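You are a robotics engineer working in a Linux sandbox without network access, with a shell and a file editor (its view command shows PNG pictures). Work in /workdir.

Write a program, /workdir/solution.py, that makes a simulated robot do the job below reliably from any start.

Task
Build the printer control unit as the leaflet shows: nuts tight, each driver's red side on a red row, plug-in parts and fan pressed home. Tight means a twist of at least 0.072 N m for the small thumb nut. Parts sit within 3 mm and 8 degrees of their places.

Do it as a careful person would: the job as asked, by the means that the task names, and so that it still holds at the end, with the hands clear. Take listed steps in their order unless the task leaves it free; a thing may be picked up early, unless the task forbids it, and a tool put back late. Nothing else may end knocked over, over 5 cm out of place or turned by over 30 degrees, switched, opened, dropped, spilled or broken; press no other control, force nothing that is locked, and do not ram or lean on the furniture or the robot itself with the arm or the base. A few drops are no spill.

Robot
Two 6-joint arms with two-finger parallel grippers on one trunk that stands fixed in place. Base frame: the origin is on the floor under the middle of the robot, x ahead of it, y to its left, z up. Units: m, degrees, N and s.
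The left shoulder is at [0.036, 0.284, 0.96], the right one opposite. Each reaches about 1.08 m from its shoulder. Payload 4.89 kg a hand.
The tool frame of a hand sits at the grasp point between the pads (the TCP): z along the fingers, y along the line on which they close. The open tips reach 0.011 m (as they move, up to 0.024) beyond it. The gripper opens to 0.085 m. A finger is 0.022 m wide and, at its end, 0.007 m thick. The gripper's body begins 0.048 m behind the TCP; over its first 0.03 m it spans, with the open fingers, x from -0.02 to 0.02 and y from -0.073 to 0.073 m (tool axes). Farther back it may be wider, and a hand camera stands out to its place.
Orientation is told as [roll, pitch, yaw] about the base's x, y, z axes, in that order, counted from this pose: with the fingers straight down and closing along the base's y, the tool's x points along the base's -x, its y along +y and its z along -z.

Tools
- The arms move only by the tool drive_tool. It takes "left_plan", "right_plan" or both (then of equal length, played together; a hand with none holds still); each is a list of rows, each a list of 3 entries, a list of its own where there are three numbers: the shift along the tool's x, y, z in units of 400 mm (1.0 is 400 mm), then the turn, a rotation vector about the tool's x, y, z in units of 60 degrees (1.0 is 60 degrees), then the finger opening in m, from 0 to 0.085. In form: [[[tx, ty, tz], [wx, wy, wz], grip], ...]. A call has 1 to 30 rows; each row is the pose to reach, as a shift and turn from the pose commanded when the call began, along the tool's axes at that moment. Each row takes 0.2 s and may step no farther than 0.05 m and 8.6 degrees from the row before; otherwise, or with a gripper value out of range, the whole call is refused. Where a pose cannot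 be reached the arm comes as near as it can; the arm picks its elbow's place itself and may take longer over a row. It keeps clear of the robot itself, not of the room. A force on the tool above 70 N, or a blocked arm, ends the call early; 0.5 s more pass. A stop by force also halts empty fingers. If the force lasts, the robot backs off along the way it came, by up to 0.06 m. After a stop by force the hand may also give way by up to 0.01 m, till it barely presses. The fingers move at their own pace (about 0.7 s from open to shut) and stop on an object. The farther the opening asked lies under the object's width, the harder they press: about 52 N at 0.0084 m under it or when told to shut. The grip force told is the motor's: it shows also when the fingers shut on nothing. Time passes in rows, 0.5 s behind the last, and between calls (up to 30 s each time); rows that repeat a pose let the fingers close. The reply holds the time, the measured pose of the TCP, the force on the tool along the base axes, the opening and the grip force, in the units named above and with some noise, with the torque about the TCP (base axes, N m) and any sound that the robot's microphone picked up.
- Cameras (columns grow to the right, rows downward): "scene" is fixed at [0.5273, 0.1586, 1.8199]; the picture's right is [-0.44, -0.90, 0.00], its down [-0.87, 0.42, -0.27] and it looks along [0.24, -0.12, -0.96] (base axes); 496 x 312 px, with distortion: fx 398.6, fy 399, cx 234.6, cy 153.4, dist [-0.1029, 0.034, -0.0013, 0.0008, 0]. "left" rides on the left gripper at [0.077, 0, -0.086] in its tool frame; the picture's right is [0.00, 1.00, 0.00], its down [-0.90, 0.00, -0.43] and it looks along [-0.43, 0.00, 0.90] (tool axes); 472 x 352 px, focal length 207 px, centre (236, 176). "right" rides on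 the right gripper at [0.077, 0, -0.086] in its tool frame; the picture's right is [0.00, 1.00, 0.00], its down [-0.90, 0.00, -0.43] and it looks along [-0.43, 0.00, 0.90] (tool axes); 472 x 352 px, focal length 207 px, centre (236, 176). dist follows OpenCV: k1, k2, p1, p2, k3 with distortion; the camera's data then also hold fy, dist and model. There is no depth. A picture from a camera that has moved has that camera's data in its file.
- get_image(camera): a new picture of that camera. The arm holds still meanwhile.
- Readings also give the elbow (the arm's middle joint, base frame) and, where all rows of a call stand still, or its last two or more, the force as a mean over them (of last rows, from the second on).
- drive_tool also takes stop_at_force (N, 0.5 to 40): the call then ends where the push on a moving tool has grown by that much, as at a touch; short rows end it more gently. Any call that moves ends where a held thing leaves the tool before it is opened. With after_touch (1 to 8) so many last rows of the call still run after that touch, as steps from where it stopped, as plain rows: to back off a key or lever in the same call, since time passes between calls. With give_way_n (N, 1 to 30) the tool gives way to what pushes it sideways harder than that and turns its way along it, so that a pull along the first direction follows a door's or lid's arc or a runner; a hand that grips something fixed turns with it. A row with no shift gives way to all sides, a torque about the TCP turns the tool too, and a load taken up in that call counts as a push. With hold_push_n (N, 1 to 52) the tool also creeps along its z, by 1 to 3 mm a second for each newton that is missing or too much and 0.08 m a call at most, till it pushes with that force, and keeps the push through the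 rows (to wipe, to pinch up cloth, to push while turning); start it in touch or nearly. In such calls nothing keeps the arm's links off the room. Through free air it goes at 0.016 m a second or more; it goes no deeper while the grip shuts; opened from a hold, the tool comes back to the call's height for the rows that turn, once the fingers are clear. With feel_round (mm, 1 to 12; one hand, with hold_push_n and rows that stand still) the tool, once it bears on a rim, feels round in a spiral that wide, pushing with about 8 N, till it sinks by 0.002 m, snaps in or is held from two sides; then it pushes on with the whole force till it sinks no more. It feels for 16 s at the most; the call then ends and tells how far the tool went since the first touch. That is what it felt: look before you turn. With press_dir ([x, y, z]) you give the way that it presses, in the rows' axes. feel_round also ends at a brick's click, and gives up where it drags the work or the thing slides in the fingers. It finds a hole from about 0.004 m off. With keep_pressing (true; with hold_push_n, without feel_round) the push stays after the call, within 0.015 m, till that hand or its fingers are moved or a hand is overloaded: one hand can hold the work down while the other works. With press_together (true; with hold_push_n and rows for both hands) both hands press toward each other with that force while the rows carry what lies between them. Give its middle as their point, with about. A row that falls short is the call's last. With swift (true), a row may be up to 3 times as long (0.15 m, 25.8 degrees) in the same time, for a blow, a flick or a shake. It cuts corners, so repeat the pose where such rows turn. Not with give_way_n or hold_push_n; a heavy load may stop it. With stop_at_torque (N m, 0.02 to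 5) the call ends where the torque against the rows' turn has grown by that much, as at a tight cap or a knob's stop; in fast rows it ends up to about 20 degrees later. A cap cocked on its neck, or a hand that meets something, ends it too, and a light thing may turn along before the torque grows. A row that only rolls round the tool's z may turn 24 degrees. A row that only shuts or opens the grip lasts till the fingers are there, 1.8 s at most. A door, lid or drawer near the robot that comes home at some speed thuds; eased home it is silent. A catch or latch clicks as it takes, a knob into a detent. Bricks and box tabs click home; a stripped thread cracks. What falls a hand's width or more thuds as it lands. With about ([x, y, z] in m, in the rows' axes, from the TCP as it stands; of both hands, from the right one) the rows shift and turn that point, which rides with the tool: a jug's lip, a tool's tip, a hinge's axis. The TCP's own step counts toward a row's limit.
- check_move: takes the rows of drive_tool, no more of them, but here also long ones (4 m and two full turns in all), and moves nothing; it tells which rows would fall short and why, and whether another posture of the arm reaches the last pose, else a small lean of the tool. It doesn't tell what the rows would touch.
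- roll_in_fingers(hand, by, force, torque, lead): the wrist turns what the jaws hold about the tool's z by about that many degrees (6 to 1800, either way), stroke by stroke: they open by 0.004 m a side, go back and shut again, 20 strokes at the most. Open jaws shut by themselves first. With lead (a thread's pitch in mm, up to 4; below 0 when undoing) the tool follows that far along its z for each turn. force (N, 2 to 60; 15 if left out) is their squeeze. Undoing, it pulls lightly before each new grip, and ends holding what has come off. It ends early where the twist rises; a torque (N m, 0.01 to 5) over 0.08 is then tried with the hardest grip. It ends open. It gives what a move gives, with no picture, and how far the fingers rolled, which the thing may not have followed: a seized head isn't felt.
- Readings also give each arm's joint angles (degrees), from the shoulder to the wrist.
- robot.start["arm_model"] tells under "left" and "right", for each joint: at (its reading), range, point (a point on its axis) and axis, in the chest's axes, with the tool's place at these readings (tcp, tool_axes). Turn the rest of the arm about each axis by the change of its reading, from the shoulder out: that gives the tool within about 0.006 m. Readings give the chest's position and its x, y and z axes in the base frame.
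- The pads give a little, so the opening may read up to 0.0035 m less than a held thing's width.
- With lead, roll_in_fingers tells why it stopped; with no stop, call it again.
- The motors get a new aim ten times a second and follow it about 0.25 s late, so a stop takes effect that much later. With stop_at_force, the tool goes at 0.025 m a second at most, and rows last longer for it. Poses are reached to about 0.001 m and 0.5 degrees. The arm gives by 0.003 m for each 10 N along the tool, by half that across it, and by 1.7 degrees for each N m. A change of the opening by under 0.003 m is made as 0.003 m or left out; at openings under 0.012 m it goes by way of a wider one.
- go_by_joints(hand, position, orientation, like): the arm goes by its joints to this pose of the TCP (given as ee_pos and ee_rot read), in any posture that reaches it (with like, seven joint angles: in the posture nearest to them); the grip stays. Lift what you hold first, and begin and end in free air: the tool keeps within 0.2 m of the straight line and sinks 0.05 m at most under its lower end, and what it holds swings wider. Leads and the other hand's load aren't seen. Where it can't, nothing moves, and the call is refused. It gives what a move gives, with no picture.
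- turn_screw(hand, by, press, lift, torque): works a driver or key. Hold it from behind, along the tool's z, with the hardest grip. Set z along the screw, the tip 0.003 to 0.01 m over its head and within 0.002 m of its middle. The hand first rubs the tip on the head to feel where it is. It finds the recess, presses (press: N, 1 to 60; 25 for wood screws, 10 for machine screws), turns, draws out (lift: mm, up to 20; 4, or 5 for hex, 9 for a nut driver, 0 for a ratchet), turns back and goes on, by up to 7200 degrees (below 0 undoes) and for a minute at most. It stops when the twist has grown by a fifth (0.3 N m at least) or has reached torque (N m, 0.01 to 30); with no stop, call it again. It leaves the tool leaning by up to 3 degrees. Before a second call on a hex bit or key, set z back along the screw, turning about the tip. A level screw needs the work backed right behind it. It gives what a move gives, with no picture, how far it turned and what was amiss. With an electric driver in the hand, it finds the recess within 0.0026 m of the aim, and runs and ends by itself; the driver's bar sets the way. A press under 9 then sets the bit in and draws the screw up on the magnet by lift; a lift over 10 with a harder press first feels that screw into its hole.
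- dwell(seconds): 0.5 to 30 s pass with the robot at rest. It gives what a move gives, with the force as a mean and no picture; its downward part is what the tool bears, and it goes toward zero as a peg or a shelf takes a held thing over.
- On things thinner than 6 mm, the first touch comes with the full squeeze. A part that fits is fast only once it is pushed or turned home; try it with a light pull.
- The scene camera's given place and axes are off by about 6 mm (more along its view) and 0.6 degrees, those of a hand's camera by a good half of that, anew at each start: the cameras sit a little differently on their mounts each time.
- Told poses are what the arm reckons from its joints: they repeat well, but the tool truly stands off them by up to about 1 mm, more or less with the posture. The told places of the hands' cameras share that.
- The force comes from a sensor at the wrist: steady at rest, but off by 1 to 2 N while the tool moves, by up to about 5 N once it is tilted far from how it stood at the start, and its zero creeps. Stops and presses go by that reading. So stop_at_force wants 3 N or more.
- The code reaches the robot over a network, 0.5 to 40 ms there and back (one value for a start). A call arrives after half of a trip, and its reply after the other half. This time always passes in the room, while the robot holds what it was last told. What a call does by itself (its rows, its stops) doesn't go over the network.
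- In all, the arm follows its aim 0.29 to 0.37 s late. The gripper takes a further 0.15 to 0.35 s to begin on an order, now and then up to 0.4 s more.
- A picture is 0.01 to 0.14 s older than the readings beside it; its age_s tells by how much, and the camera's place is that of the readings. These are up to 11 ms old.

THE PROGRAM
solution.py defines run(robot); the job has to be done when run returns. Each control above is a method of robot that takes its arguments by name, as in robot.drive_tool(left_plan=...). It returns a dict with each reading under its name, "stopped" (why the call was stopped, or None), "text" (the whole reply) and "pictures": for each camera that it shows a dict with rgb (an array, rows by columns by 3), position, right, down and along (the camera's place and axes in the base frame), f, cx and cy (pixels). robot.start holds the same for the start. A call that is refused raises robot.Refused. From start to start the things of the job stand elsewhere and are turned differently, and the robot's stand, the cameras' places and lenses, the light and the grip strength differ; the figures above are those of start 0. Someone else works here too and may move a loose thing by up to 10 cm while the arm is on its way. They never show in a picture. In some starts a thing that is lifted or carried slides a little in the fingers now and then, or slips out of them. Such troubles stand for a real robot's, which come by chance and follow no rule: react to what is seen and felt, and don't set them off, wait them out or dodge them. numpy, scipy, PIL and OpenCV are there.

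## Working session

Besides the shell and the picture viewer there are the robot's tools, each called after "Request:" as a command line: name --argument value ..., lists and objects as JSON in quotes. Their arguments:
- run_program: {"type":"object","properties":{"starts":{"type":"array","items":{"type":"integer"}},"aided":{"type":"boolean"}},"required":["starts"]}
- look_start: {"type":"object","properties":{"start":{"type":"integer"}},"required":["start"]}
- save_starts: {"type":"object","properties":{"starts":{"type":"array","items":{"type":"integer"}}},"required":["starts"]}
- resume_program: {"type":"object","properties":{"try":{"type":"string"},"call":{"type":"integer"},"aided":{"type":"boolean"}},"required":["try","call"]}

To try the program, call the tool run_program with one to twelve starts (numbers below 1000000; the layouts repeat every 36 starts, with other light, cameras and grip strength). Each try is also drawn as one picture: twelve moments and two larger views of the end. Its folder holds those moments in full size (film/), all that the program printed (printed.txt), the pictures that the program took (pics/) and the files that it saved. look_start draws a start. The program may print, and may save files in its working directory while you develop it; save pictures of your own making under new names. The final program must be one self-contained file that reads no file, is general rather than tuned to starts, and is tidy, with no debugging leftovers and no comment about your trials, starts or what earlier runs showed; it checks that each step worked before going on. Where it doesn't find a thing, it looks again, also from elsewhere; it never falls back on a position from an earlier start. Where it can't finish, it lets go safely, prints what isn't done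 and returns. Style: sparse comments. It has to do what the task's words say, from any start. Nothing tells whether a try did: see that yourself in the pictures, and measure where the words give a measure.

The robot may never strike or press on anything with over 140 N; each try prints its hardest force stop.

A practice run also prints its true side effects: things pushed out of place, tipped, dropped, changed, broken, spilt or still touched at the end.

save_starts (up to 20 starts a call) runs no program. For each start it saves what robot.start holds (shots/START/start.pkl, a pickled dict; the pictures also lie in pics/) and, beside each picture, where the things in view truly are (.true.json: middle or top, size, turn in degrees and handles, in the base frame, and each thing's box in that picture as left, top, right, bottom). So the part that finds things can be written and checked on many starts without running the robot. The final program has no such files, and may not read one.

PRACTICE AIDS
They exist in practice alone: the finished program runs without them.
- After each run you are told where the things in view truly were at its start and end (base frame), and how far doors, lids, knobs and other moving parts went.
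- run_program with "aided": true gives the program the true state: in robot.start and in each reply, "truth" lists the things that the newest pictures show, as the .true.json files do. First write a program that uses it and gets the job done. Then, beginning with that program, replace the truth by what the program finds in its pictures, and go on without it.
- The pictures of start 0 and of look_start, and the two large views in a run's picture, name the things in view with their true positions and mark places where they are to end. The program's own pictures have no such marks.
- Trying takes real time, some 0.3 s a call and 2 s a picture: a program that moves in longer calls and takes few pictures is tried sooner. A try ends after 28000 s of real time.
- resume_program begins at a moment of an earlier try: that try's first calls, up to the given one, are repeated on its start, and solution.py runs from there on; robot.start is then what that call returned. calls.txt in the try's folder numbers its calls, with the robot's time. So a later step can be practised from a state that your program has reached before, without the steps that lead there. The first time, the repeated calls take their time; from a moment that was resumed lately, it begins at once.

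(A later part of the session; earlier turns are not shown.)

```bash
cd /workdir; cat dev/p9_build.py
```

```text
# ---------------------------------------------------------------- building the unit

class Slot:
    """A place for a part on the supply or the board. entry is how many mm above its seat the part first meets it."""

    def __init__(self, kind, base, x, y, z, entry):
        self.kind, self.base, self.offset, self.entry = kind, base, frame(np.array([x, y, z]) * MM), entry
        self.fit = {'standoff': 'loose', 'board': 'loose', 'nut': 'screw'}.get(kind, 'push')
        self.thing, self.arm, self.turn, self.snaps, self.done = None, None, 0, 0, False

    def seat(self, scene):
        return self.seats(scene)[self.turn]

    def seats(self, scene):
        seat = scene.one(self.base).pose @ self.offset
        return [seat @ frame(R=R) for R in turns(self.kind)] if self.kind not in KEYED else [seat]

    def point(self, site):
        """Where the slot will be with the supply at this site."""
        return apply(site, self.offset[:3, 3] + Z * (DECK + STANDOFF_TOP) * MM * (self.base == 'board'))


KEYED = ('board', 'driver')
TWIST, PITCH = 0.13, 0.7
NUT_GRIP = 6  # mm from a nut's foot to the fingertips


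def leaflet():
    """The slots in the order in which the leaflet fills them."""
    board = DECK + STANDOFF_TOP
    return [*(Slot('standoff', 'supply', x, y, DECK, STUD_TOP - DECK - 1.5) for x, y in STUDS),
            Slot('board', 'supply', 0, 0, board, STUD_TOP - board - 1.5),
            *(Slot('nut', 'supply', x, y, board + PCB_TOP, STUD_TOP - board - PCB_TOP - 0.9) for x, y in STUDS),
            *(Slot(kind, 'board', x, y, SOCKET_TOP, -SHAPES[kind].corners[:, 2].min() / MM)
              for kind in ('driver', *FUSES, 'plug', 'relay') for x, y in SOCKETS[kind]),
            Slot('fan', 'supply', 0, 0, BLOCK_TOP, 6.9)]


class Builder(Handler):
    def __init__(self, robot):
        super().__init__(robot)
        self.slots = leaflet()

    def setters(self, slot, site):
        """The arms that reach a slot with the supply at this site."""
        return [arm for arm in self.arms if arm.spans(slot.point(site) + Z * (SHAPES[slot.kind].corners[:, 2].max() + 0.03))]

    def pickers(self, kind, setters):
        """The arms that should take a part from the table so that one of the setters gets it."""
        return setters if kind in ROUND + ('board',) else [self.other(arm) for arm in setters]

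    def lane(self, site, points):
        """How many mm points lie outside the ground that the supply needs, on its way and at the site."""
        supply = self.scene.one('supply')
        local, way = (apply(inv(supply.pose), p)[..., :2] for p in (points, site[:3, 3]))
        outside = [np.linalg.norm(np.maximum(np.abs(local - way * t) - supply.shape.half[0, :2], 0), axis=-1)
                   for t in np.linspace(0, 1, 12)]
        return np.min(outside, 0) / MM, outside[-1] / MM

    def in_the_way(self, site):
        things = [thing for thing in self.scene.things if not thing.placed]
        lanes = [self.lane(site, apply(thing.pose, thing.shape.corners if thing.shape.radius < 0.03 else thing.shape.dots[::9]))
                 for thing in things]
        start = self.scene.one('supply').pose
        return [thing for thing, (passing, staying) in zip(things, lanes)
                if passing.min() < min(6, self.lane(start, apply(thing.pose, thing.shape.corners))[0].min() - 1)
                or staying.min() < (5 if thing.kind in FIXTURES else 18)]

    def choose_site(self):
        """Where the supply should stand so that the hands reach all slots, with the least clearing and carrying."""
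        scene, supply, options = self.scene, self.scene.one('supply'), []
        for way in itertools.product(np.arange(0, -0.27, -0.015), np.arange(-0.24, 0.25, 0.015), [0]):
            site = shifted(supply.pose, way)
            if (apply(site, supply.shape.corners)[:, 0].min() < scene.front - 5 * MM
                    or max(slot.point(site)[0] for slot in self.slots) > scene.back - 0.105):
                continue
            pickers = [self.pickers(slot.kind, self.setters(slot, site)) for slot in self.slots]
            if all(pickers):
                options.append((6 * np.linalg.norm(way), site, pickers))
        reach = {thing: [arm for arm in self.arms if arm.spans(thing.centre)] for thing in scene.things}
        best = (np.inf, None)
        for cost, site, pickers in sorted(options, key=lambda option: option[0]):
            blocking = self.in_the_way(site) if cost < best[0] else [supply]
            if not any(thing.kind in FIXTURES + ('board', 'large nut') for thing in blocking):
                for slot, arms in zip(self.slots, pickers):
                    cost += 0.1 * (len(arms) == 1) + np.mean([thing in blocking or not set(arms) & set(reach[thing])
                                                              for thing in scene.loose(slot.kind)] or 0)
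                best = min(best, (cost, site), key=lambda option: option[0])
        return best[1]

    def draw_supply(self, site):
        scene, supply = self.scene, self.scene.one('supply')

        def uses(arm, thing, grasp, T):
            end = shifted(T, site[:3, 3] - supply.pose[:3, 3])
            return 0 if arm.leeway(end, above(end, 40)) > 0 else None

        arm, _ = self.pick(lambda: [supply], uses)
        arm.line(shifted(arm.pose, (site[:3, 3] - supply.pose[:3, 3]) * (1, 1, 0)), step=5, rest=1, stop_at_force=35)
        NOTE('dragged', arm.force, arm.width)
        self.let_go(arm, back=45)
        arm.grip(85)
        scene.review(arm.look(), supply)

    def position_supply(self):
        """Clears a lane and draws the supply to where both hands can work on it, if there is such a place."""
        site = self.choose_site()
        if site is None:
            return
        NOTE('site', site[:3, 3], [t.kind for t in self.in_the_way(site)])
        for _ in range(14):
            if self.in_the_way(site):
                self.clear(site)
        if self.in_the_way(site):
            raise Setback('the way for the supply is not clear')
        if gap(site, self.scene.one('supply').pose)[0] > 5:
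            self.draw_supply(site)

    def clear(self, site):
        def keep_out(points):
            passing, staying = self.lane(site, points)
            return np.minimum(passing + 15, staying - 12) * (passing > 18)

        def pickers(thing):
            return self.pickers(thing.kind, self.setters(next(slot for slot in self.slots if slot.kind == thing.kind), site))

        def uses(arm, thing, grasp, T):
            place = self.resting_place(arm, thing, inv(T) @ thing.pose, grasp.width, pickers(thing), keep_out)
            return None if place is None else 0

        arm, _ = self.pick(lambda: [thing for thing in self.in_the_way(site) if thing.kind in FROM_ABOVE], uses)
        self.put_down(arm, pickers(arm.held), keep_out)

    def berth(self, arm, slot, tool, width):
        """The cost and the number of the best seat for a part held with the tool so; or None."""
        options, now = [], joints(arm.hand, arm.pose)[5]
        for k, seat in enumerate(slot.seats(self.scene)):
            T = seat @ tool
            if arm.leeway(T, shifted(T, Z * 0.04)) > 0:
                roll = joints(arm.hand, T)[5]
                options.append((abs(roll) / 200 + abs(roll - now) / 400, k, T))
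        best, strays = (np.inf,), [thing for thing in self.scene.loose(slot.kind) if thing.perched(self.scene)] * (not arm.held)
        for cost, k, T in sorted(options, key=lambda option: option[0]):
            if cost < best[0]:
                room = min(self.scene.room(gripper(round(width + margin)), above(T, margin / 4), strays) for margin in (0, 5))
                best = min(best, (cost + 0.5 * max(2 - room, 0), k)) if room > 0.2 else best
        return best if len(best) > 1 else None

    def fetch(self, slot):
        """Gets a part for the slot into a hand that can set it in."""
        @functools.lru_cache(maxsize=None)
        def takers(arm):
            found = [(self.berth(arm, slot, grasp.tool, grasp.width), grasp) for grasp in top_grasps(slot.kind)
                     if grasp.tool[2, 2] < -0.999 and (slot.kind not in ROUND or abs(grasp.tool[0, 1]) > 0.999)]
            return [(berth[0], grasp) for berth, grasp in found if berth]

        def direct(arm, grasp, tool):
            if grasp.use == 'set':
                berth = self.berth(arm, slot, tool, grasp.width)
                return berth and berth[0]
            return 0 if grasp.use == 'pass' and takers(self.other(arm)) else None

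        def uses(arm, thing, grasp, T):
            cost = direct(arm, grasp, inv(thing.pose) @ T)
            if cost is None and self.resting_place(arm, thing, inv(T) @ thing.pose, grasp.width, pickers, use=direct) is not None:
                return 3 * (grasp.use != 'move')
            return 5 if cost is None and self.scene.lodged(thing) else cost

        pickers = self.pickers(slot.kind, [arm for arm in self.arms if takers(arm)])
        if not pickers:
            raise Setback('neither hand can get at its place')
        for _ in range(6):
            arm, grasp = self.pick(lambda: self.scene.loose(slot.kind), uses)
            if direct(arm, grasp, inv(arm.hold)) is None:
                self.put_down(arm, pickers, use=direct)
            elif grasp.use == 'set':
                return arm
            else:
                return self.hand_over(arm, takers(self.other(arm)))
        raise Setback('it could not be brought within reach')

    def sight(self, arm, slot):
        """Measures the slot's base, and the part in the fingers, in one picture."""
        view, scene = arm.look(), self.scene
        held = [(arm.held.shape, view.tool @ arm.hold)] if arm.held else []
        bases = sorted((base for base in scene.all(*LANDMARK) if base.placed), key=lambda base: base.kind != slot.base)
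        if not any(scene.locate(base, view, held) for base in bases):
            raise Moved('the unit is not where it was')
        NOTE(DEBUG[-1])
        if arm.held and (arm.held.kind not in FUSES or arm.shaken):
            self.measure_hold(arm, view)

    def hover(self, arm, slot, choose):
        """The tool pose that holds the part just above its slot, on the seat chosen before or on the best one now."""
        berth = self.berth(arm, slot, inv(arm.hold), arm.span)
        if not berth:
            raise Setback('it cannot be set in as it is held')
        slot.turn = berth[1] if choose else slot.turn
        return shifted(slot.seat(self.scene) @ inv(arm.hold), Z * (slot.entry + 3) * MM)

    def aim(self, arm, slot):
        """Brings the held part to just above its slot."""
        for attempt in range(6):
            hover = self.hover(arm, slot, attempt == 0)
            off, turned = gap(arm.pose, hover)
            if attempt == 0 or off > 12 or turned > 8:
                self.travel(arm, shifted(hover, Z * 7 * MM))
            else:
                if off < 1.2 and turned < 1.5:
                    return
                if arm.line(hover, step=5, rest=1, stop_at_force=6):
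                    raise Setback('it touches something above its place')
            self.sight(arm, slot)
        raise Setback('it does not keep still in the fingers')

    def rise(self, arm, slot):
        """How many mm the held part stands above its seat."""
        return ((arm.pose @ arm.hold)[2, 3] - slot.seat(self.scene)[2, 3]) / MM

    def touch(self, arm, slot, aside=0.0):
        """Lowers the held part until it bears, so many mm beside its seat; gives its height over the seat."""
        T = slot.seat(self.scene) @ inv(arm.hold) @ frame(Y * aside * MM)
        if self.rise(arm, slot) < slot.entry + 1:
            arm.line(shifted(arm.pose, Z * 4 * MM), step=4)
        arm.settle(shifted(T, Z * (slot.entry + 3) * MM))
        arm.line(shifted(T, -Z * 1.5 * MM), step=2, rest=1, stop_at_force=5)
        self.check_grip(arm)
        NOTE('touch', slot.kind, aside, 'rise %.1f' % self.rise(arm, slot), (apply(inv(T), arm.pose[:3, 3])[:2] / MM).round(1))
        return self.rise(arm, slot)

    def slip_on(self, arm, slot, radius):
        """Lowers a part over its studs, feeling for them if it bears on their tips; tells whether it went on."""
        def on():
            return self.rise(arm, slot) < 2 if slot.fit == 'loose' else self.rise(arm, slot) < slot.entry + 2 and arm.caught()

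        self.touch(arm, slot)
        if not on():
            arm.feel(8, radius)
            NOTE('  felt: rise %.1f' % self.rise(arm, slot))
            self.check_grip(arm)
            return on()
        return True

    def press_in(self, arm, slot, radius):
        """Pushes a plug-in part into its socket; tells whether it went in.

        A first touch on the rim tells how far the part is from the camera, which a picture leaves unsure.
        """
        hand, snaps = gripper(round(arm.span)), arm.snaps
        aside = max((-2.2, 2.2), key=lambda y: self.scene.room(hand, arm.pose @ frame(np.array([0, y, 3]) * MM)))
        error = self.touch(arm, slot, aside) - slot.entry
        if error > -3 or not arm.caught():
            part = arm.pose @ arm.hold
            sight = part[:3, 3] - (arm.pose @ arm.mount)[:3, 3] if arm.seen else Z
            arm.hold = inv(arm.pose) @ shifted(part, -sight / sight[2] * np.clip(error, -4, 4) * MM)
            if abs(error) > 4:
                return False
            self.touch(arm, slot)
        if self.rise(arm, slot) < slot.entry - 0.6:
            arm.press((25,))
        if arm.snaps == snaps:
            arm.feel(25, radius)
            NOTE('  felt: rise %.1f' % self.rise(arm, slot))
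        rise = self.rise(arm, slot)
        entered = arm.snaps > snaps or rise < slot.entry - 0.8 or rise < slot.entry + 0.5 and arm.caught()
        if entered and arm.snaps == snaps:
            arm.press((25, 50, 52))
            NOTE('  pushed: rise %.1f' % self.rise(arm, slot), arm.force)
        self.check_grip(arm)
        if arm.snaps > snaps or entered and self.rise(arm, slot) < slot.entry - 0.8 and arm.caught():
            return True
        slid = np.clip(min(rise, slot.entry) - self.rise(arm, slot), -3, 3)
        arm.hold, arm.shaken = inv(arm.pose) @ shifted(arm.pose @ arm.hold, Z * slid * MM), arm.shaken or entered
        return False

    def insert(self, arm, slot):
        for radius in (2, 3, 4):
            if slot.kind in FUSES or slot.fit == 'push' and radius > 2:
                self.inspect(arm, self.hover(arm, slot, True)[:3, :3])
            self.aim(arm, slot)
            if (self.press_in if slot.fit == 'push' else self.slip_on)(arm, slot, radius):
                return
            held_fast = arm.line(shifted(arm.pose, Z * max(slot.entry + 6 - self.rise(arm, slot), 4) * MM), step=3, stop_at_force=arm.force[2] + 8)
            self.check_grip(arm)
            if held_fast:
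                NOTE('held fast')
                return
        raise Setback('it does not go in')

    def upright(self, arm, slot, height, opening):
        """The tool straight over a slot, turned much as it is now, with the fingertips so many mm above the seat."""
        point = apply(slot.seat(self.scene), Z * (height + fingertip(opening)) * MM)
        return frame(point, Rotation.align_vectors([-Z], [arm.pose[:3, 2]])[0].as_matrix() @ arm.pose[:3, :3])

    def probe(self, arm, slot):
        """Touches the part in a slot with shut fingers, presses a plug-in part home, and gives its height over the seat."""
        T = self.upright(arm, slot, SHAPES[slot.kind].corners[:, 2].max() / MM, 0)
        clear = shifted(T, Z * (slot.entry + 7) * MM)
        arm.line(shifted(arm.pose, Z * max(clear[2, 3] - arm.pose[2, 3], 0)), step=8)
        arm.line(clear, 0, step=8, rest=4)
        touched = arm.line(shifted(T, -Z * 6 * MM), step=3, rest=1, stop_at_force=4)
        rise = (arm.pose[2, 3] - T[2, 3]) / MM if touched and arm.pose[2, 3] > T[2, 3] - 3 * MM else np.inf
        NOTE('probe', slot.kind, '%.1f' % rise)
        if slot.fit == 'push' and rise < slot.entry + 1.5:
            arm.press((25, 50) if rise < 2 else (25, 50, 52, 62))
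            rise = (arm.pose[2, 3] - T[2, 3]) / MM
            NOTE('pressed', '%.1f' % rise, arm.force)
        arm.line(clear, step=8)
        return rise

    def roll(self, arm, slot, by, height=None):
        """Rolls the nut in a slot between the fingers, and gives why they stopped early.

        The fingers find the nut's middle, so the unit's known place is moved along with them.
        """
        if height:
            arm.line(self.upright(arm, slot, height, 16), 24, step=4, rest=1, stop_at_force=6)
        torque, lead = (TWIST, PITCH) if by > 0 else (3 * TWIST, -PITCH)
        reply = arm.call('roll_in_fingers', hand=arm.hand, by=by, force=15, torque=torque, lead=lead)
        arm.opening = arm.width
        supply, off = self.scene.one('supply'), (arm.pose[:3, 3] - slot.seat(self.scene)[:3, 3]) * (1, 1, 0)
        self.scene.shift(supply, shifted(supply.pose, off))
        NOTE('rolled', reply['fingers rolled'], reply['stopped'], (off / MM).round(1), 'z %.1f' % (arm.pose[2, 3] / MM))
        return reply['stopped']

    def tighten(self, arm, slot):
        """Turns a nut until it won't turn, and gives its height over the seat then; infinite if it is not there."""
        self.roll(arm, slot, 360)
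        for count in range(9):
            if self.roll(arm, slot, 1050, NUT_GRIP + 0.5) or count % 4 == 3:
                rise = self.probe(arm, slot)
                if np.isinf(rise):
                    return rise
                arm.line(self.upright(arm, slot, 22 + rise, 16), 24, step=8, rest=3)
                if 'twist' in str(self.roll(arm, slot, 90, NUT_GRIP + rise)):
                    return rise
        return slot.entry

    def unscrew(self, arm, slot):
        """Takes a nut that has not come down off its stud again."""
        for _ in range(4):
            self.roll(arm, slot, -900)
            arm.shut()
            if not arm.line(shifted(arm.pose, Z * 15 * MM), step=3, stop_at_force=6):
                arm.held, arm.hold, arm.span = slot.thing, inv(self.upright(arm, slot, NUT_GRIP, 16)) @ slot.seat(self.scene), 15.6
                return
            arm.grip(24)
        raise Setback('a nut binds on its stud')

    def fill(self, slot):
        """Gets a part into a slot and home, or goes on with the one that is there."""
        scene = self.scene
        if slot.thing:
            self.travel(slot.arm, self.upright(slot.arm, slot, slot.thing.shape.corners[:, 2].max() / MM + 15, 0), 25)
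            self.sight(slot.arm, slot)
            if slot.fit == 'screw':
                slot.arm.line(self.upright(slot.arm, slot, NUT_GRIP, 16), step=4, rest=1, stop_at_force=6)
        else:
            if not any(arm.spans(slot.point(scene.one('supply').pose)) for arm in self.arms):
                self.position_supply()
            slot.arm = self.fetch(slot)
            slot.snaps = slot.arm.snaps
            self.insert(slot.arm, slot)
            slot.thing = self.let_go(slot.arm, 6, 0 if slot.fit == 'screw' else 12)
            slot.thing.pose, slot.thing.placed = slot.seat(scene), True
        arm, thing = slot.arm, slot.thing
        rise = 0 if slot.fit == 'loose' else (self.tighten if slot.fit == 'screw' else self.probe)(arm, slot)
        slot.done = rise < (1.8 if slot.fit == 'screw' else 2.5 if arm.snaps > slot.snaps else 1)
        if slot.done:
            return
        if slot.fit == 'screw' and np.isfinite(rise):
            self.unscrew(arm, slot)
        slot.thing, thing.placed = None, False
        if arm.held or np.isinf(rise):
            scene.things.remove(thing)
        else:
            thing.pose = shifted(thing.pose, Z * rise * MM)
        if np.isinf(rise):
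            self.search(slot.kind, thing.centre, 0.1)
        raise Setback('it is not home')

    def recover(self):
        """Frees the hands after a setback, and looks for what they have lost."""
        lost = []
        if not self.scene.sides:
            return
        for arm in self.arms:
            if arm.held:
                arm.grip(0)
        for arm in sorted(self.arms, key=lambda arm: bool(arm.held and arm.gripping)):
            if arm.held and arm.held.kind == 'supply':
                self.let_go(arm)
            elif arm.held and arm.gripping:
                with contextlib.suppress(Setback):
                    self.put_down(arm, self.arms)
            if arm.held and arm.gripping:
                self.set_free(arm, self.scene.height(arm.held.shape, arm.pose @ arm.hold) + 5)
            elif arm.held:
                lost.append((arm.held.kind, arm.pose[:3, 3]))
                arm.held = None
            if self.room(arm, arm.pose, arm.opening) < 25:
                arm.line(above(arm.pose, 30), step=10)
        for kind, point in lost:
            NOTE('lost', kind)
            if kind != 'board':
                self.search(kind, point, 0.15)
        if not self.scene.one('board'):
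            self.survey()

    def withdraw(self):
        self.recover()
        for arm in self.arms if self.scene.sides else ():
            self.park(arm)

    def attempt(self, step, kind=None):
        """Carries out a step, taking it up again after setbacks; gives the last one if it cannot be done."""
        setback = None
        for count in range(9):
            try:
                if setback:
                    self.recover()
                if self.scene.sides and (isinstance(setback, Moved) or count == 5):
                    self.survey()
                if isinstance(setback, Missing) and kind:
                    self.search(kind, self.scene.one('supply').centre, 1)
                return step()
            except Exception as caught:
                setback = caught
                NOTE('SETBACK', kind, repr(caught), traceback.extract_tb(caught.__traceback__)[-1].name, '' if isinstance(caught, Setback) else traceback.format_exc(limit=-3))
        return setback


def run(robot):
    builder = Builder(robot)
    setback = builder.attempt(builder.survey) or builder.attempt(builder.position_supply)
    for slot in builder.slots:
        setback = setback or builder.attempt(functools.partial(builder.fill, slot), slot.kind)
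    if builder.attempt(builder.withdraw):
        print('The hands could not be drawn clear.')
    if setback:
        print(f'Stopped: {setback}. Not done:', ', '.join(slot.kind for slot in builder.slots if not slot.done))
    else:
        print('The control unit is built.')
```

```bash
cd /workdir; cat dev/p5_arm.py; cat dev/g5.py; cat tools/n.sh tools/sum.sh; cat tools/replay.py
```

```text
# ---------------------------------------------------------------- arms

UPPER_ARM, FOREARM, SIDESTEP, WRIST, HAND = 0.425, 0.392, 0.134, 0.1, 0.242
SHOULDER = np.array([0.06, 0.42, 0.96])
JOINT_LOW = np.array([-165, -90, 13, -60, 14, -171])
JOINT_HIGH = np.array([165, 108, 160, 268, 165, 171])
YIELD, SWAY = 0.5 * MM, 0.17 * MM  # how far the arm gives per newton, along the tool and across it
MIRROR = {'left': np.ones(3), 'right': np.array([1.0, -1.0, 1.0])}


class Setback(Exception):
    """A step did not go as planned and has to be taken up anew."""


class Missing(Setback):
    """A thing that is needed has to be searched for."""


class Moved(Setback):
    """The supply or the board has to be found anew."""


def joints(hand, T):
    """Joint angles for a tool pose."""
    x, z, p = (T[:3, k] * MIRROR[hand] for k in (0, 2, 3))
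    w = p - HAND * z - SHOULDER
    pan = -np.arcsin(min(SIDESTEP / np.hypot(w[0], w[1]), 1)) - np.arctan2(w[1], w[0])
    ahead, side = np.array([np.cos(pan), -np.sin(pan), 0]), np.array([np.sin(pan), np.cos(pan), 0])
    n = unit(np.cross(z, side))
    w = w - WRIST * n
    bend = ((w @ ahead) ** 2 + w[2] ** 2 - UPPER_ARM ** 2 - FOREARM ** 2) / (2 * UPPER_ARM * FOREARM)
    elbow = np.arccos(np.clip(bend, -1, 1))
    lift = np.arctan2(w @ ahead, w[2]) - np.arctan2(FOREARM * np.sin(elbow), UPPER_ARM + FOREARM * bend)
    return np.array([pan, lift, elbow, lift + elbow - np.arctan2(-n[2], n @ ahead), np.arccos(-z @ side),
                     np.arctan2(np.cross(n, x) @ z, -n @ x)]) / DEG


def tool_pose(hand, q):
    pan, lift, elbow, pitch, swing, roll = q * DEG
    ahead, side = np.array([np.cos(pan), -np.sin(pan), 0]), np.array([np.sin(pan), np.cos(pan), 0])
    n = ahead * np.cos(lift + elbow - pitch) - Z * np.sin(lift + elbow - pitch)
    z = np.cross(side, n) * np.sin(swing) - side * np.cos(swing)
    x = np.cross(z, n) * np.sin(roll) - n * np.cos(roll)
    p = SHOULDER - side * SIDESTEP + n * WRIST + z * HAND
    for length, angle in ((UPPER_ARM, lift), (FOREARM, lift + elbow)):
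        p = p + length * (ahead * np.sin(angle) + Z * np.cos(angle))
    x, z, p = (v * MIRROR[hand] for v in (x, z, p))
    return frame(p, axes(np.cross(z, x), z))


def straight(A, B, step=40, turn=7.5):
    """Poses from just after A to B, at most step mm and turn degrees apart."""
    distance, angle = gap(A, B)
    count = max(int(np.ceil(max(distance / step, angle / turn))), 1)
    change = np.concatenate([B[:3, 3] - A[:3, 3], rotvec(B @ inv(A))])
    return [nudged(A, change * k / count) for k in range(1, count + 1)]


class Arm:
    """One arm with its gripper and camera. Openings are in mm."""

    def __init__(self, robot, hand, readings):
        self.robot, self.hand, self.readings = robot, hand, readings
        self.opening = min(self.width, 85)
        self.mount = CAMERA
        self.held, self.hold, self.span, self.seen, self.shaken, self.snaps = None, None, 0, False, False, 0

    @property
    def pose(self):
        turn = Rotation.from_euler('xyz', self.readings[self.hand + '_ee_rot'], degrees=True)
        return frame(self.readings[self.hand + '_ee_pos'], turn.as_matrix() @ DOWN)

    @property
    def width(self):
        return self.readings[self.hand + '_grip_width'] / MM

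    @property
    def force(self):
        return np.array(self.readings[self.hand + '_ft_force'])

    @property
    def gripping(self):
        return self.opening == 0 and self.width > 0.8

    @property
    def fitting(self):
        """Whether the fingers stand as far apart as the faces that they were to close on."""
        return self.gripping and self.span - 3.8 < self.width < self.span + 2.5

    def spans(self, point):
        """Whether the hand can work at a point from straight above."""
        return joints(self.hand, downward(point + Z * 0.03))[2] > JOINT_LOW[2] + 6

    def leeway(self, *poses):
        """How many degrees the joints stay inside their limits at these poses; negative where the wrist hangs low."""
        q = np.array([joints(self.hand, T) for T in poses])
        wrist = WRIST * np.sin(q @ (0, DEG, DEG, -DEG, 0, 0)) - HAND * np.array([T[2, 2] for T in poses])
        return min((q - JOINT_LOW).min(), (JOINT_HIGH - q).min(), (wrist.min() - 0.125) / MM)

    def call(self, control, **arguments):
        try:
            reply = getattr(self.robot, control)(**arguments)
        except self.robot.Refused as refusal:
            raise Setback(f'{control} was refused: {refusal}')
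        self.readings.update(reply)
        self.snaps += 'snap' in str(reply.get('heard'))
        return reply

    def follow(self, path, opening=None, **options):
        """Drives through the poses; returns why the arm stopped early, if it did."""
        self.opening = self.opening if opening is None else float(np.clip(opening, 0, 85))
        while path:
            back, rows = inv(self.pose), []
            for T in path[:30]:
                turn = rotvec(back @ T) / DEG
                if rows and np.linalg.norm(turn) > 160:
                    break
                rows.append([((back @ T)[:3, 3] / 0.4).tolist(), (turn / 60).tolist(), self.opening * MM])
            path = path[len(rows):]
            stopped = self.call('drive_tool', **{self.hand + '_plan': rows}, **options)['stopped']
            if stopped:
                return stopped
        return None

    def line(self, T, opening=None, step=40, rest=0, **options):
        return self.follow(straight(self.pose, T, step) + [T] * rest, opening, **options)

    def settle(self, T):
        """Goes to a pose nearby as exactly as the arm can."""
        for _ in range(3):
            off = (self.pose[:3, 3] - T[:3, 3]) / MM
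            if np.hypot(*off[:2]) < 0.5 and abs(off[2]) < 1 and gap(self.pose, T)[1] < 0.5:
                break
            self.line(T, step=5)

    def ease_off(self, aside=np.zeros(3)):
        """Takes the push off the tool without pulling."""
        for share in (1, 0, 0):
            if self.force[2] > 6:
                self.line(shifted(self.pose, Z * (self.force[2] - 1) * YIELD - aside * share), step=8)

    def feel(self, force, radius):
        self.follow([self.pose] * 3, hold_push_n=force, press_dir=(-self.pose[2, :3]).tolist(), feel_round=radius)
        self.ease_off()

    def press(self, forces):
        """Presses down, harder each time, until it snaps. The arm bends sideways under load, which is made up for."""
        snaps, aside = self.snaps, np.zeros(3)
        for force in forces:
            if self.snaps == snaps:
                step = self.force * (1, 1, 0) * SWAY
                aside = aside + step
                if force > 52:
                    self.line(shifted(self.pose, step - Z * (force - self.force[2]) * 0.4 * MM), step=2, rest=3)
                else:
                    self.follow([shifted(self.pose, step)] * 8, hold_push_n=force, press_dir=(-self.pose[2, :3]).tolist())
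                NOTE('   press', force, self.force, self.snaps - snaps, round(self.pose[2, 3] / MM, 1))
        self.ease_off(aside)

    def steady_force(self):
        self.follow([self.pose] * 5)
        return np.array(self.readings.get(self.hand + '_mean force', self.force))

    def caught(self):
        """Whether the held part resists a small move to either side, as it does on a stud or in a socket."""
        forces = []
        for step in (1.4, -2.8, 1.4):
            self.line(self.pose @ frame(Y * step * MM), rest=1)
            forces.append(self.force @ self.pose[:3, 1])
        NOTE('   caught', np.round(forces, 1), self.force[2])
        return forces[1] - forces[0] > 3 + 1.2 * max(self.force[2], 0)

    def grip(self, opening):
        self.follow([self.pose], opening)

    def shut(self):
        """Closes the fingers in small steps; at full speed they would jolt the arm where they ride up a thin edge."""
        rows = [[[0, 0, 0], [0, 0, 0], max(opening, 0) * MM] for opening in np.arange(self.opening - 3.2, -3.3, -3.2)]
        self.call('drive_tool', **{self.hand + '_plan': rows})
        self.grip(0)

    def look(self):
        return View(self.robot.get_image(camera=self.hand)['pictures'][self.hand], self)


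LIMIT[0]=16; _run,_fill,_init,_pos=run,Builder.fill,Builder.__init__,Builder.position_supply
def _i(s,r): _init(s,r); WORLD.append(s)
def _f(s,slot):
    i=s.slots.index(slot); NOTE('=== slot',i,slot.kind); _fill(s,slot); checkpoint(s,str(i))
def _p(s): _pos(s); checkpoint(s,'placed')
Builder.__init__,Builder.fill,Builder.position_supply=_i,_f,_p
def run(robot):
    try: _run(Counting(robot))
    except End: print('ended by limit')
    finally: save(); print(sum('SETBACK' in n for n in NOTES),'setbacks; done',sum(s.done for s in WORLD[0].slots))
#!/bin/bash
# notes of a run from call $2 to call $3
grep -v "locate\|checkpoint" /workdir/runs/$1/notes.txt | awk -F'[][]' -v a=${2:-0} -v b=${3:-99999} '$2>=a && $2<=b' | sed 's/; the commanded pose now lies.*as the tool got//; s/the force on the tool changed by as much as was asked/touch/; s/ (left hand)//; s/ (right hand)//; s/drive_tool //' | cut -c1-${4:-170}
#!/bin/bash
cd /workdir/runs; for d in $1_*; do echo "== $d $(tail -1 $d/notes.txt | cut -c1-60)"; grep -E "SETBACK|rocked|lifted|draw out|held fast|FLIP|QUARTER|lost|passed its limit|second look|Error" $d/notes.txt | sed -e 's/; the commanded pose is now the measured one//' -e 's/Setback(//' | cut -c1-${2:-130}; done
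exec(open('/workdir/tools/lib.py').read())
exec(compile(open('/workdir/dev/debug.py').read(),'/workdir/dev/debug.py','exec'),globals())
def replay(path,main,limit=None):
    """runs main(w) on the logged replies; returns the builder as it stood at the end"""
    CALLS[0]=LOOKS[0]=0
    w=Builder(Counting(Replay('/workdir/runs/'+path,limit))); WORLD[:]=[w]
    try: main(w)
    except End as e: print('replay ended',e.args)
    except Exception: traceback.print_exc()
    return w
def looks(path): return list(stream('/workdir/runs/'+path+'/looks.pkl'))
def view_of(p):
    """the view of a logged look, with .things as believed just before it"""
    a=Arm(None,p['hand'],dict(p['state'])); a.mount=p['mount']; v=View(p,a); v.meta=p; v.number=p['call']
    v.things=[]
    for kind,pose,solids,placed in p['things']:
        t=Thing(kind,pose,solids and Shape(solids)); t.placed=placed; v.things.append(t)
    if p['held']: a.held,a.hold=Thing(p['held'],v.tool@p['hold']),p['hold']
    return v
def whole(v,s=1):
    a=overlay(v,[t.solid for t in v.things if t.shape.edges.size]+([v.arm.held.solid] if v.arm.held else []),c=(236,176),half=(236,176),s=s,gain=1.1,found=False)
    cv2.putText(a,f"{v.meta['call']} {v.arm.hand}",(5,20),0,0.6,(0,255,255),2); return a
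def label(a,t): cv2.putText(a,str(t),(5,20),0,0.6,(0,255,255),2); return a
def world(path,name):
    """a builder restored from a checkpoint, without a robot"""
    g={}; exec(open(f'/workdir/runs/{path}/cp_{name}.py').read(),g)
    w=Builder(Counting(Replay('/workdir/runs/'+path))); restore(w,g['STATE']); return w
```

```bash
cd /workdir; ls runs | grep 031; ls runs/031_start46 | head -30; tools/n.sh 031_start46 0 99999 150 | grep -n "=== slot\|SETBACK" | cut -c1-150
```

```text
031_start46
031_start47
031_start49
031_start50
031_start51
031_start52
calls.txt
cp_0.py
cp_1.py
cp_10.py
cp_11.py
cp_12.py
cp_13.py
cp_2.py
cp_3.py
cp_4.py
cp_5.py
cp_6.py
cp_7.py
cp_8.py
cp_9.py
cp_placed.py
film
film.png
looks.pkl
notes.txt
pics
printed.txt
replies.pkl
solution.py
7:[52] === slot 0 standoff
13:[72] === slot 1 standoff
19:[90] === slot 2 standoff
28:[112] === slot 3 standoff
36:[129] === slot 4 board
42:[146] === slot 5 nut
56:[178] === slot 6 nut
71:[211] === slot 7 nut
86:[241] === slot 8 nut
103:[286] === slot 9 driver
120:[332] === slot 10 driver
142:[384] === slot 11 driver
159:[429] === slot 12 driver
182:[495] === slot 13 red fuse
186:[508] SETBACK red fuse Setback('the fingers did not get hold of it') take 
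187:[509] === slot 13 red fuse
204:[566] === slot 14 blue fuse
227:[643] SETBACK blue fuse Setback('it has turned in the fingers') measure_hold 
228:[649] === slot 14 blue fuse
246:[705] SETBACK blue fuse Setback('it is not home') fill 
247:[706] === slot 14 blue fuse
248:[711] SETBACK blue fuse Missing('it is not to be seen') pick 
249:[715] === slot 14 blue fuse
253:[728] SETBACK blue fuse Setback('it is stuck') lift 
254:[729] === slot 14 blue fuse
255:[734] SETBACK blue fuse Missing('it is not to be seen') pick 
256:[770] === slot 14 blue fuse
287:[840] SETBACK blue fuse Setback('it is not home') fill 
288:[841] === slot 14 blue fuse
289:[846] SETBACK blue fuse Missing('it is not to be seen') pick 
290:[855] === slot 14 blue fuse
294:[869] SETBACK blue fuse Setback('it is stuck') lift 
295:[870] === slot 14 blue fuse
296:[875] SETBACK blue fuse Missing('it is not to be seen') pick 
```

```bash
cd /workdir; cat dev/debug.py; cat dev/g9.py; cat tools/calls.py; cat tools/build.sh
```

```text
# ==== development only
import pickle, time, traceback, base64, resource
np.set_printoptions(precision=4,suppress=True,linewidth=200,legacy='1.25')
LIMIT=[99]; NOTES=[]; TALK=[0]; SHOTS=[]; CALLS=[0]; ROBOT=[None]; LOOKS=[0]
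def live(): return not isinstance(ROBOT[0].r,Replay)
def NOTE(*a):
    NOTES.append(f'[{CALLS[0]}] '+' '.join(map(str,a)))
    if live(): open('notes.txt','a').write(NOTES[-1]+'\n')
    elif TALK[0]: print(NOTES[-1])
    if a[0]=='SETBACK' and sum('SETBACK' in n for n in NOTES)>=LIMIT[0]: raise End()
def _look(self):
    r=self.robot.get_image(camera=self.hand); p=dict(r['pictures'][self.hand]); v=View(p,self)
    p.update(hand=self.hand,state={k:x for k,x in self.readings.items() if k not in('pictures','text','truth','arm_model')},truth=r.get('truth'),call=CALLS[0],
             mount=self.mount,held=self.held.kind if self.held else None,hold=self.hold,
             things=[(t.kind,t.pose,t.shape.solids if t.kind=='other' else None,t.placed) for t in WORLD[0].scene.things] if WORLD else [])
    v.meta=p; v.number=LOOKS[0]; LOOKS[0]+=1
    if live(): pickle.dump(p,open('looks.pkl','ab'))
    return v
Arm.look=_look; WORLD=[]
def save(): NOTE('memory MB',resource.getrusage(resource.RUSAGE_SELF).ru_maxrss//1000,'cpu',round(time.process_time()))
class Counting:
    def __init__(s,r):
        s.r=r; s.start=r.start; s.Refused=r.Refused; ROBOT[0]=s
        if live(): pickle.dump(r.start,open('replies.pkl','wb'))
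    def __getattr__(s,k):
        f=getattr(s.r,k)
        def g(**kw):
            CALLS[0]+=1
            try: r=f(**kw)
            except s.Refused as e: r=str(e)
            if live(): pickle.dump((k,kw,r),open('replies.pkl','ab'))
            if isinstance(r,str): raise s.Refused(r)
            extra=[l for l in r['text'].split('\n') if l and not l.startswith(('left_','right_','time_s','chest','left joints allow','right joints allow','stopped','stops so far','hardest press','strokes','fingers rolled'))] if k!='get_image' else []
            why=(r.get('stopped') or '').replace('; the commanded pose is now the measured one','')
            if extra or (why and not('stop_at_force' in kw and 'as much as was asked' in why)): NOTE('   |',k,why,extra or '')
            return r
        return g
def stream(path):
    with open(path,'rb') as f:
        while True:
            try: yield pickle.load(f)
            except (EOFError,pickle.UnpicklingError): return
class End(BaseException): pass
class Replay:
    class Refused(Exception): pass
    def __init__(s,path,limit=None): s.it=stream(path+'/replies.pkl'); s.start=next(s.it); s.n=0; s.limit=limit or 1e9
    def __getattr__(s,k):
        def g(**kw):
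            e=next(s.it,None)
            if s.n>=s.limit or e is None or e[0]!=k: raise End(s.n,k)
            s.n+=1
            if isinstance(e[2],str): raise s.Refused(e[2])
            return e[2]
        return g
def checkpoint(w,name):
    sc=w.scene
    d=dict(scene={k:v for k,v in vars(sc).items() if k not in('things','recent')},mounts=[a.mount for a in w.arms],
           things=[(t.kind,t.pose,t.shape.solids if t.kind=='other' else None,t.placed,t.quality) for t in sc.things],
           slots=[(s.done,sc.things.index(s.thing) if s.thing in sc.things else None) for s in w.slots])
    if live(): open(f'cp_{name}.py','w').write(f'STATE={base64.b64encode(pickle.dumps(d))!r}\n')
    NOTE('== checkpoint',name,'call',CALLS[0],'t',w.arms[0].readings['time_s'])
def restore(w,state=None):
    d=pickle.loads(base64.b64decode(state or STATE)); sc=w.scene; vars(sc).update(d['scene'])
    for a,m in zip(w.arms,d['mounts']): a.mount=m
    for kind,pose,solids,placed,q in d['things']:
        t=Thing(kind,pose,solids and Shape(solids)); t.placed,t.quality=placed,q; sc.things.append(t)
    for s,(done,k) in zip(w.slots,d['slots']): s.done,s.thing=done,None if k is None else sc.things[k]
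SLOTS=(13,14); LIMIT[0]=5
def run(robot):
    w=Builder(Counting(robot)); WORLD.append(w); restore(w)
    try:
        for i in SLOTS:
            NOTE('=== slot',i); r=w.attempt(lambda:w.fill(w.slots[i]),w.slots[i].kind); checkpoint(w,str(i))
    except End: pass
    except Exception: traceback.print_exc(limit=-2)
    finally: save(); print(sum('SETBACK' in n for n in NOTES),'setbacks; done',sum(s.done for s in w.slots))
import sys,pickle,numpy as np
np.set_printoptions(precision=1,suppress=True,linewidth=200)
path,a,b=sys.argv[1],int(sys.argv[2]),int(sys.argv[3])
f=open('/workdir/runs/'+path+'/replies.pkl','rb'); pickle.load(f); n=0
while n<b:
    try: k,kw,r=pickle.load(f)
    except EOFError: break
    n+=1
    if n<a: continue
    if isinstance(r,str): print(n,k,'REFUSED',r); continue
    if k=='get_image': print(n,k,kw['camera']); continue
    h=kw.get('hand') or ('left' if 'left_plan' in kw else 'right')
    pl=kw.get(h+'_plan'); o={x:y for x,y in kw.items() if not x.endswith('_plan') and x not in('hand','press_dir')}
    print(n,h[0],(f"{len(pl)}r {np.array(pl[-1][0])*400} {np.array(pl[-1][1])*60} g{pl[-1][2]*1000:.0f}" if pl else k),o or '','->',np.array(r[h+'_ee_pos'])*1000,np.array(r[h+'_ee_rot']),'F',np.array(r[h+'_ft_force']),'w%.1f'%(r[h+'_grip_width']*1000),'t',r['time_s'],(r['stopped'] or '')[:25], r['text'] if len(sys.argv)>4 else '')
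#!/bin/bash
cd /workdir; cat dev/p[1-9]_*.py > solution.py; for f in "$@"; do cat dev/$f.py >> solution.py; done; python3 -m py_compile solution.py && wc -l solution.py
```

```bash
cd /workdir; tools/n.sh 031_start46 495 880 160
```

```text
[495] === slot 13 red fuse
[503] descent red fuse move lowest True touched True early -1.2 [ 0.5 -1.1  3.2]
[505]    | stopped in row 8: the force on the tool passed its limit at 85 N (the readings are from after the stop) 
[506] grip width 0.0 of 18.8
[508] SETBACK red fuse Setback('the fingers did not get hold of it') take 
[509] === slot 13 red fuse
[514] descent red fuse move lowest False touched True early 0.6 [ 1.  -0.7  3.6]
[517] grip width 19.1 of 19.2
[528] descent red fuse pass lowest True touched False early -1.2 [-0.6  0.   5.2]
[530] grip width 18.0 of 18.3
[533] hold red fuse 75 q 0.53 0.53 moved [ 0.4  0.  -0.1] [-0. -1. -0.] w 18.0
[537] taker q 0.71 support 34 [ 0.4 -0.6  0.2] [-0.  0.  0.] short 0.7
[540] handover touched False [0.9 0.2 0.2] width 5.0 of 5.2 [-0.6 -1.2  1.2] [-1.8  0.2  0.7]
[545] hold red fuse 77 q 0.6 0.6 moved [-0.  -0.2 -0. ] [ 1.2 -0.  -0. ] w 5.0
[551] touch red fuse 2.2 rise 7.4 [-0.1 -0. ]
[554] touch red fuse 0.0 rise 4.9 [ 0.2 -0.1]
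[555]    |  ['heard: snap']
[555]    press 25 [-4.6 -0.5 24.7] 1 820.8
[561] probe red fuse 0.5
[562]    press 25 [-4.6 -1.1 25.9] 0 824.8
[563]    press 50 [-9.  -5.  49.5] 0 824.6
[565] pressed 0.7 [-1.3 -0.2  3.2]
[566] === slot 14 blue fuse
[573] descent blue fuse move lowest True touched False early -3.0 [-0.2 -0.5  2.9]
[575] grip width 24.8 of 24.9
[577] lifted False [-0.07 -0.22  2.63] [ 0.2 -0.3  2.4] 24.799999999999997
[587] descent blue fuse move lowest True touched True early -1.2 [ 0.8 -0.7  3.4]
[590] grip width 19.1 of 19.2
[602] descent blue fuse pass lowest True touched False early -1.3 [-0.1 -0.7  5.5]
[604] grip width 18.0 of 18.3
[608] hold blue fuse 83 q 0.5 0.5 moved [-0.2  0.  -0.3] [ 0.  -0.8 -0. ] w 18.0
[611] taker q 0.21 support 10 [-0.   0.5 -0. ] [ 0. -0. -0.] short 0.0
[614] handover touched False [-0.1  0.  -0.2] width 5.8 of 5.2 [ 0.2 -0.9  0.8] [-1.6  0.9  0.4]
[619] hold blue fuse 85 q 0.66 0.66 moved [-0.4  0.2 -0. ] [-1.1 -0.1  0. ] w 5.0
[625] touch blue fuse 2.2 rise 7.3 [ 0.2 -0.2]
[628] touch blue fuse 0.0 rise 5.3 [0.3 0.1]
[629]    press 25 [-4.1 -0.6 22.8] 0 812.4
[631]    |  ['the right tool went since the first touch: [-0.0008, -0.0006, 0.0001]']
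[632]   felt: rise -7.2
[633]    press 25 [-5.2 -1.1 25.3] 0 812.4
[634]    press 50 [-7.6 -3.3 49.1] 0 812.1
[635]    press 52 [-5.3 -2.7 51.2] 0 812.0
[637]   pushed: rise -7.7 [2.5 3.6 2.5]
[640]    caught [-4.7  0.9 -1.4] 3.2
[643] hold blue fuse 88 q 0.01 0.22 moved [-5.1  0.6 -0. ] [-0.5 -8.   0.2] w 5.0
[643] SETBACK blue fuse Setback('it has turned in the fingers') measure_hold 
[649] === slot 14 blue fuse
[657] descent blue fuse pass lowest True touched True early -1.5 [0.8 0.1 3.8]
[660] grip width 18.0 of 18.3
[663] hold blue fuse 91 q 0.36 0.36 moved [-0.1 -0.   0.1] [-0.   0.3  0. ] w 18.0
[667] taker q 0.71 support 37 [ 0.4 -1.3  0.2] [-0.   0.   0.1] short 0.0
[670] handover touched False [0.1 0.4 0. ] width 5.0 of 5.2 [ 0.3 -1.3  1. ] [-1.4  1.   0.5]
[675] hold blue fuse 93 q 0.58 0.58 moved [-0.3 -0.  -0. ] [ 0.3 -0.1 -0. ] w 5.0
[683] touch blue fuse 2.2 rise 7.1 [ 0.2 -0.3]
[688] touch blue fuse 0.0 rise 5.0 [ 0.1 -0.2]
[689]    press 25 [-3.8  2.6 23. ] 0 812.5
[691]    | stopped in row 3: it sank and bears again, or is held from two sides ['the right tool went since the first touch: [0.0008, 0.0007, 0.0002]']
[691]   felt: rise -7.3
[692]    press 25 [-6.3 -3.5 24.6] 0 812.5
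[693]    press 50 [-11.3  -5.4  50.2] 0 811.9
[694]    press 52 [-6.7 -2.1 51.9] 0 811.9
[696]   pushed: rise -7.4 [-3.2 -2.9  3.7]
[699]    caught [-1.5  5.9  1.1] 3.3
[704] probe blue fuse 8.5
[705] SETBACK blue fuse Setback('it is not home') fill 
[706] === slot 14 blue fuse
[711] SETBACK blue fuse Missing('it is not to be seen') pick 
[715] === slot 14 blue fuse
[722] descent blue fuse set lowest False touched False early -0.1 [-0.3  0.1  0.8]
[724] grip width 6.1 of 5.2
[725] lifted stopped in row 3: touch None [-3.7 -5.8  0.4] 5.8
[728] SETBACK blue fuse Setback('it is stuck') lift 
[729] === slot 14 blue fuse
[734] SETBACK blue fuse Missing('it is not to be seen') pick 
[770] === slot 14 blue fuse
[777] descent blue fuse set lowest False touched False early -0.1 [-0.2  0.1  0.7]
[779] grip width 5.0 of 5.2
[782] hold blue fuse 117 q 0.37 0.37 moved [-0.3  0.1 -0.1] [-0.5 -0.2  0. ] w 5.0
[788] touch blue fuse 2.2 rise 7.0 [-0.1  0. ]
[793] touch blue fuse 0.0 rise 1.5 [-0.2 -0.2]
[794]    press 25 [-6.7 -3.6 24.5] 0 821.4
[796]    |  ['the right tool went since the first touch: [-0.0003, -0.0001, -0.0001]']
[797]   felt: rise 1.5
[798]    press 25 [-5.  -1.1 25.6] 0 821.3
[799]    press 50 [-9.6 -6.6 49.5] 0 820.9
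[800]    press 52 [-6.7 -2.9 52.7] 0 820.2
[802]   pushed: rise 0.2 [0.8 1.4 3. ]
[805]    caught [-2.8  1.4 -0.2] 3.4
[808] hold blue fuse 120 q 0.34 0.48 moved [-2.4  0.3 -2.6] [-0.4  8.1 -0. ] w 5.0
[814] touch blue fuse 2.2 rise 8.7 [-0.8  0.2]
[817] touch blue fuse 0.0 rise 5.3 [-0.8  0.1]
[818]    press 25 [-6.   0.9 23.4] 0 820.0
[820]    | stopped in row 3: it sank and bears again, or is held from two sides ['the right tool went since the first touch: [0.0002, 0.0024, -0.0014]']
[820]   felt: rise 0.6
[821]    press 25 [-6.5 -3.  24.3] 0 818.4
[822]    press 50 [-12.9  -4.   50.1] 0 818.2
[823]    press 52 [-5.1 -1.5 52. ] 0 818.1
[825]   pushed: rise 0.4 [-0.4 -0.2  1.3]
[828]    caught [-1.6  4.8  1.2] 0.8
[833] probe blue fuse 6.3
[834]    press 25 [-1.8 -1.9 24.8] 0 830.2
[835]    press 50 [-4.3 -3.3 50.3] 0 829.8
[836]    press 52 [-3.1 -4.2 52. ] 0 829.7
[837]    press 62 [-3.2 -3.1 58.6] 0 829.6
[839] pressed 5.8 [-0.3 -0.9  3.4]
[840] SETBACK blue fuse Setback('it is not home') fill 
[841] === slot 14 blue fuse
[846] SETBACK blue fuse Missing('it is not to be seen') pick 
[855] === slot 14 blue fuse
[863] descent blue fuse set lowest False touched False early -0.2 [-0.3  0.2  0.6]
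[865] grip width 5.8 of 5.2
[866] lifted stopped in row 3: touch None [-1.9  3.6  0.3] 5.0
[869] SETBACK blue fuse Setback('it is stuck') lift 
[870] === slot 14 blue fuse
[875] SETBACK blue fuse Missing('it is not to be seen') pick 
[877] memory MB 344 cpu 326
```

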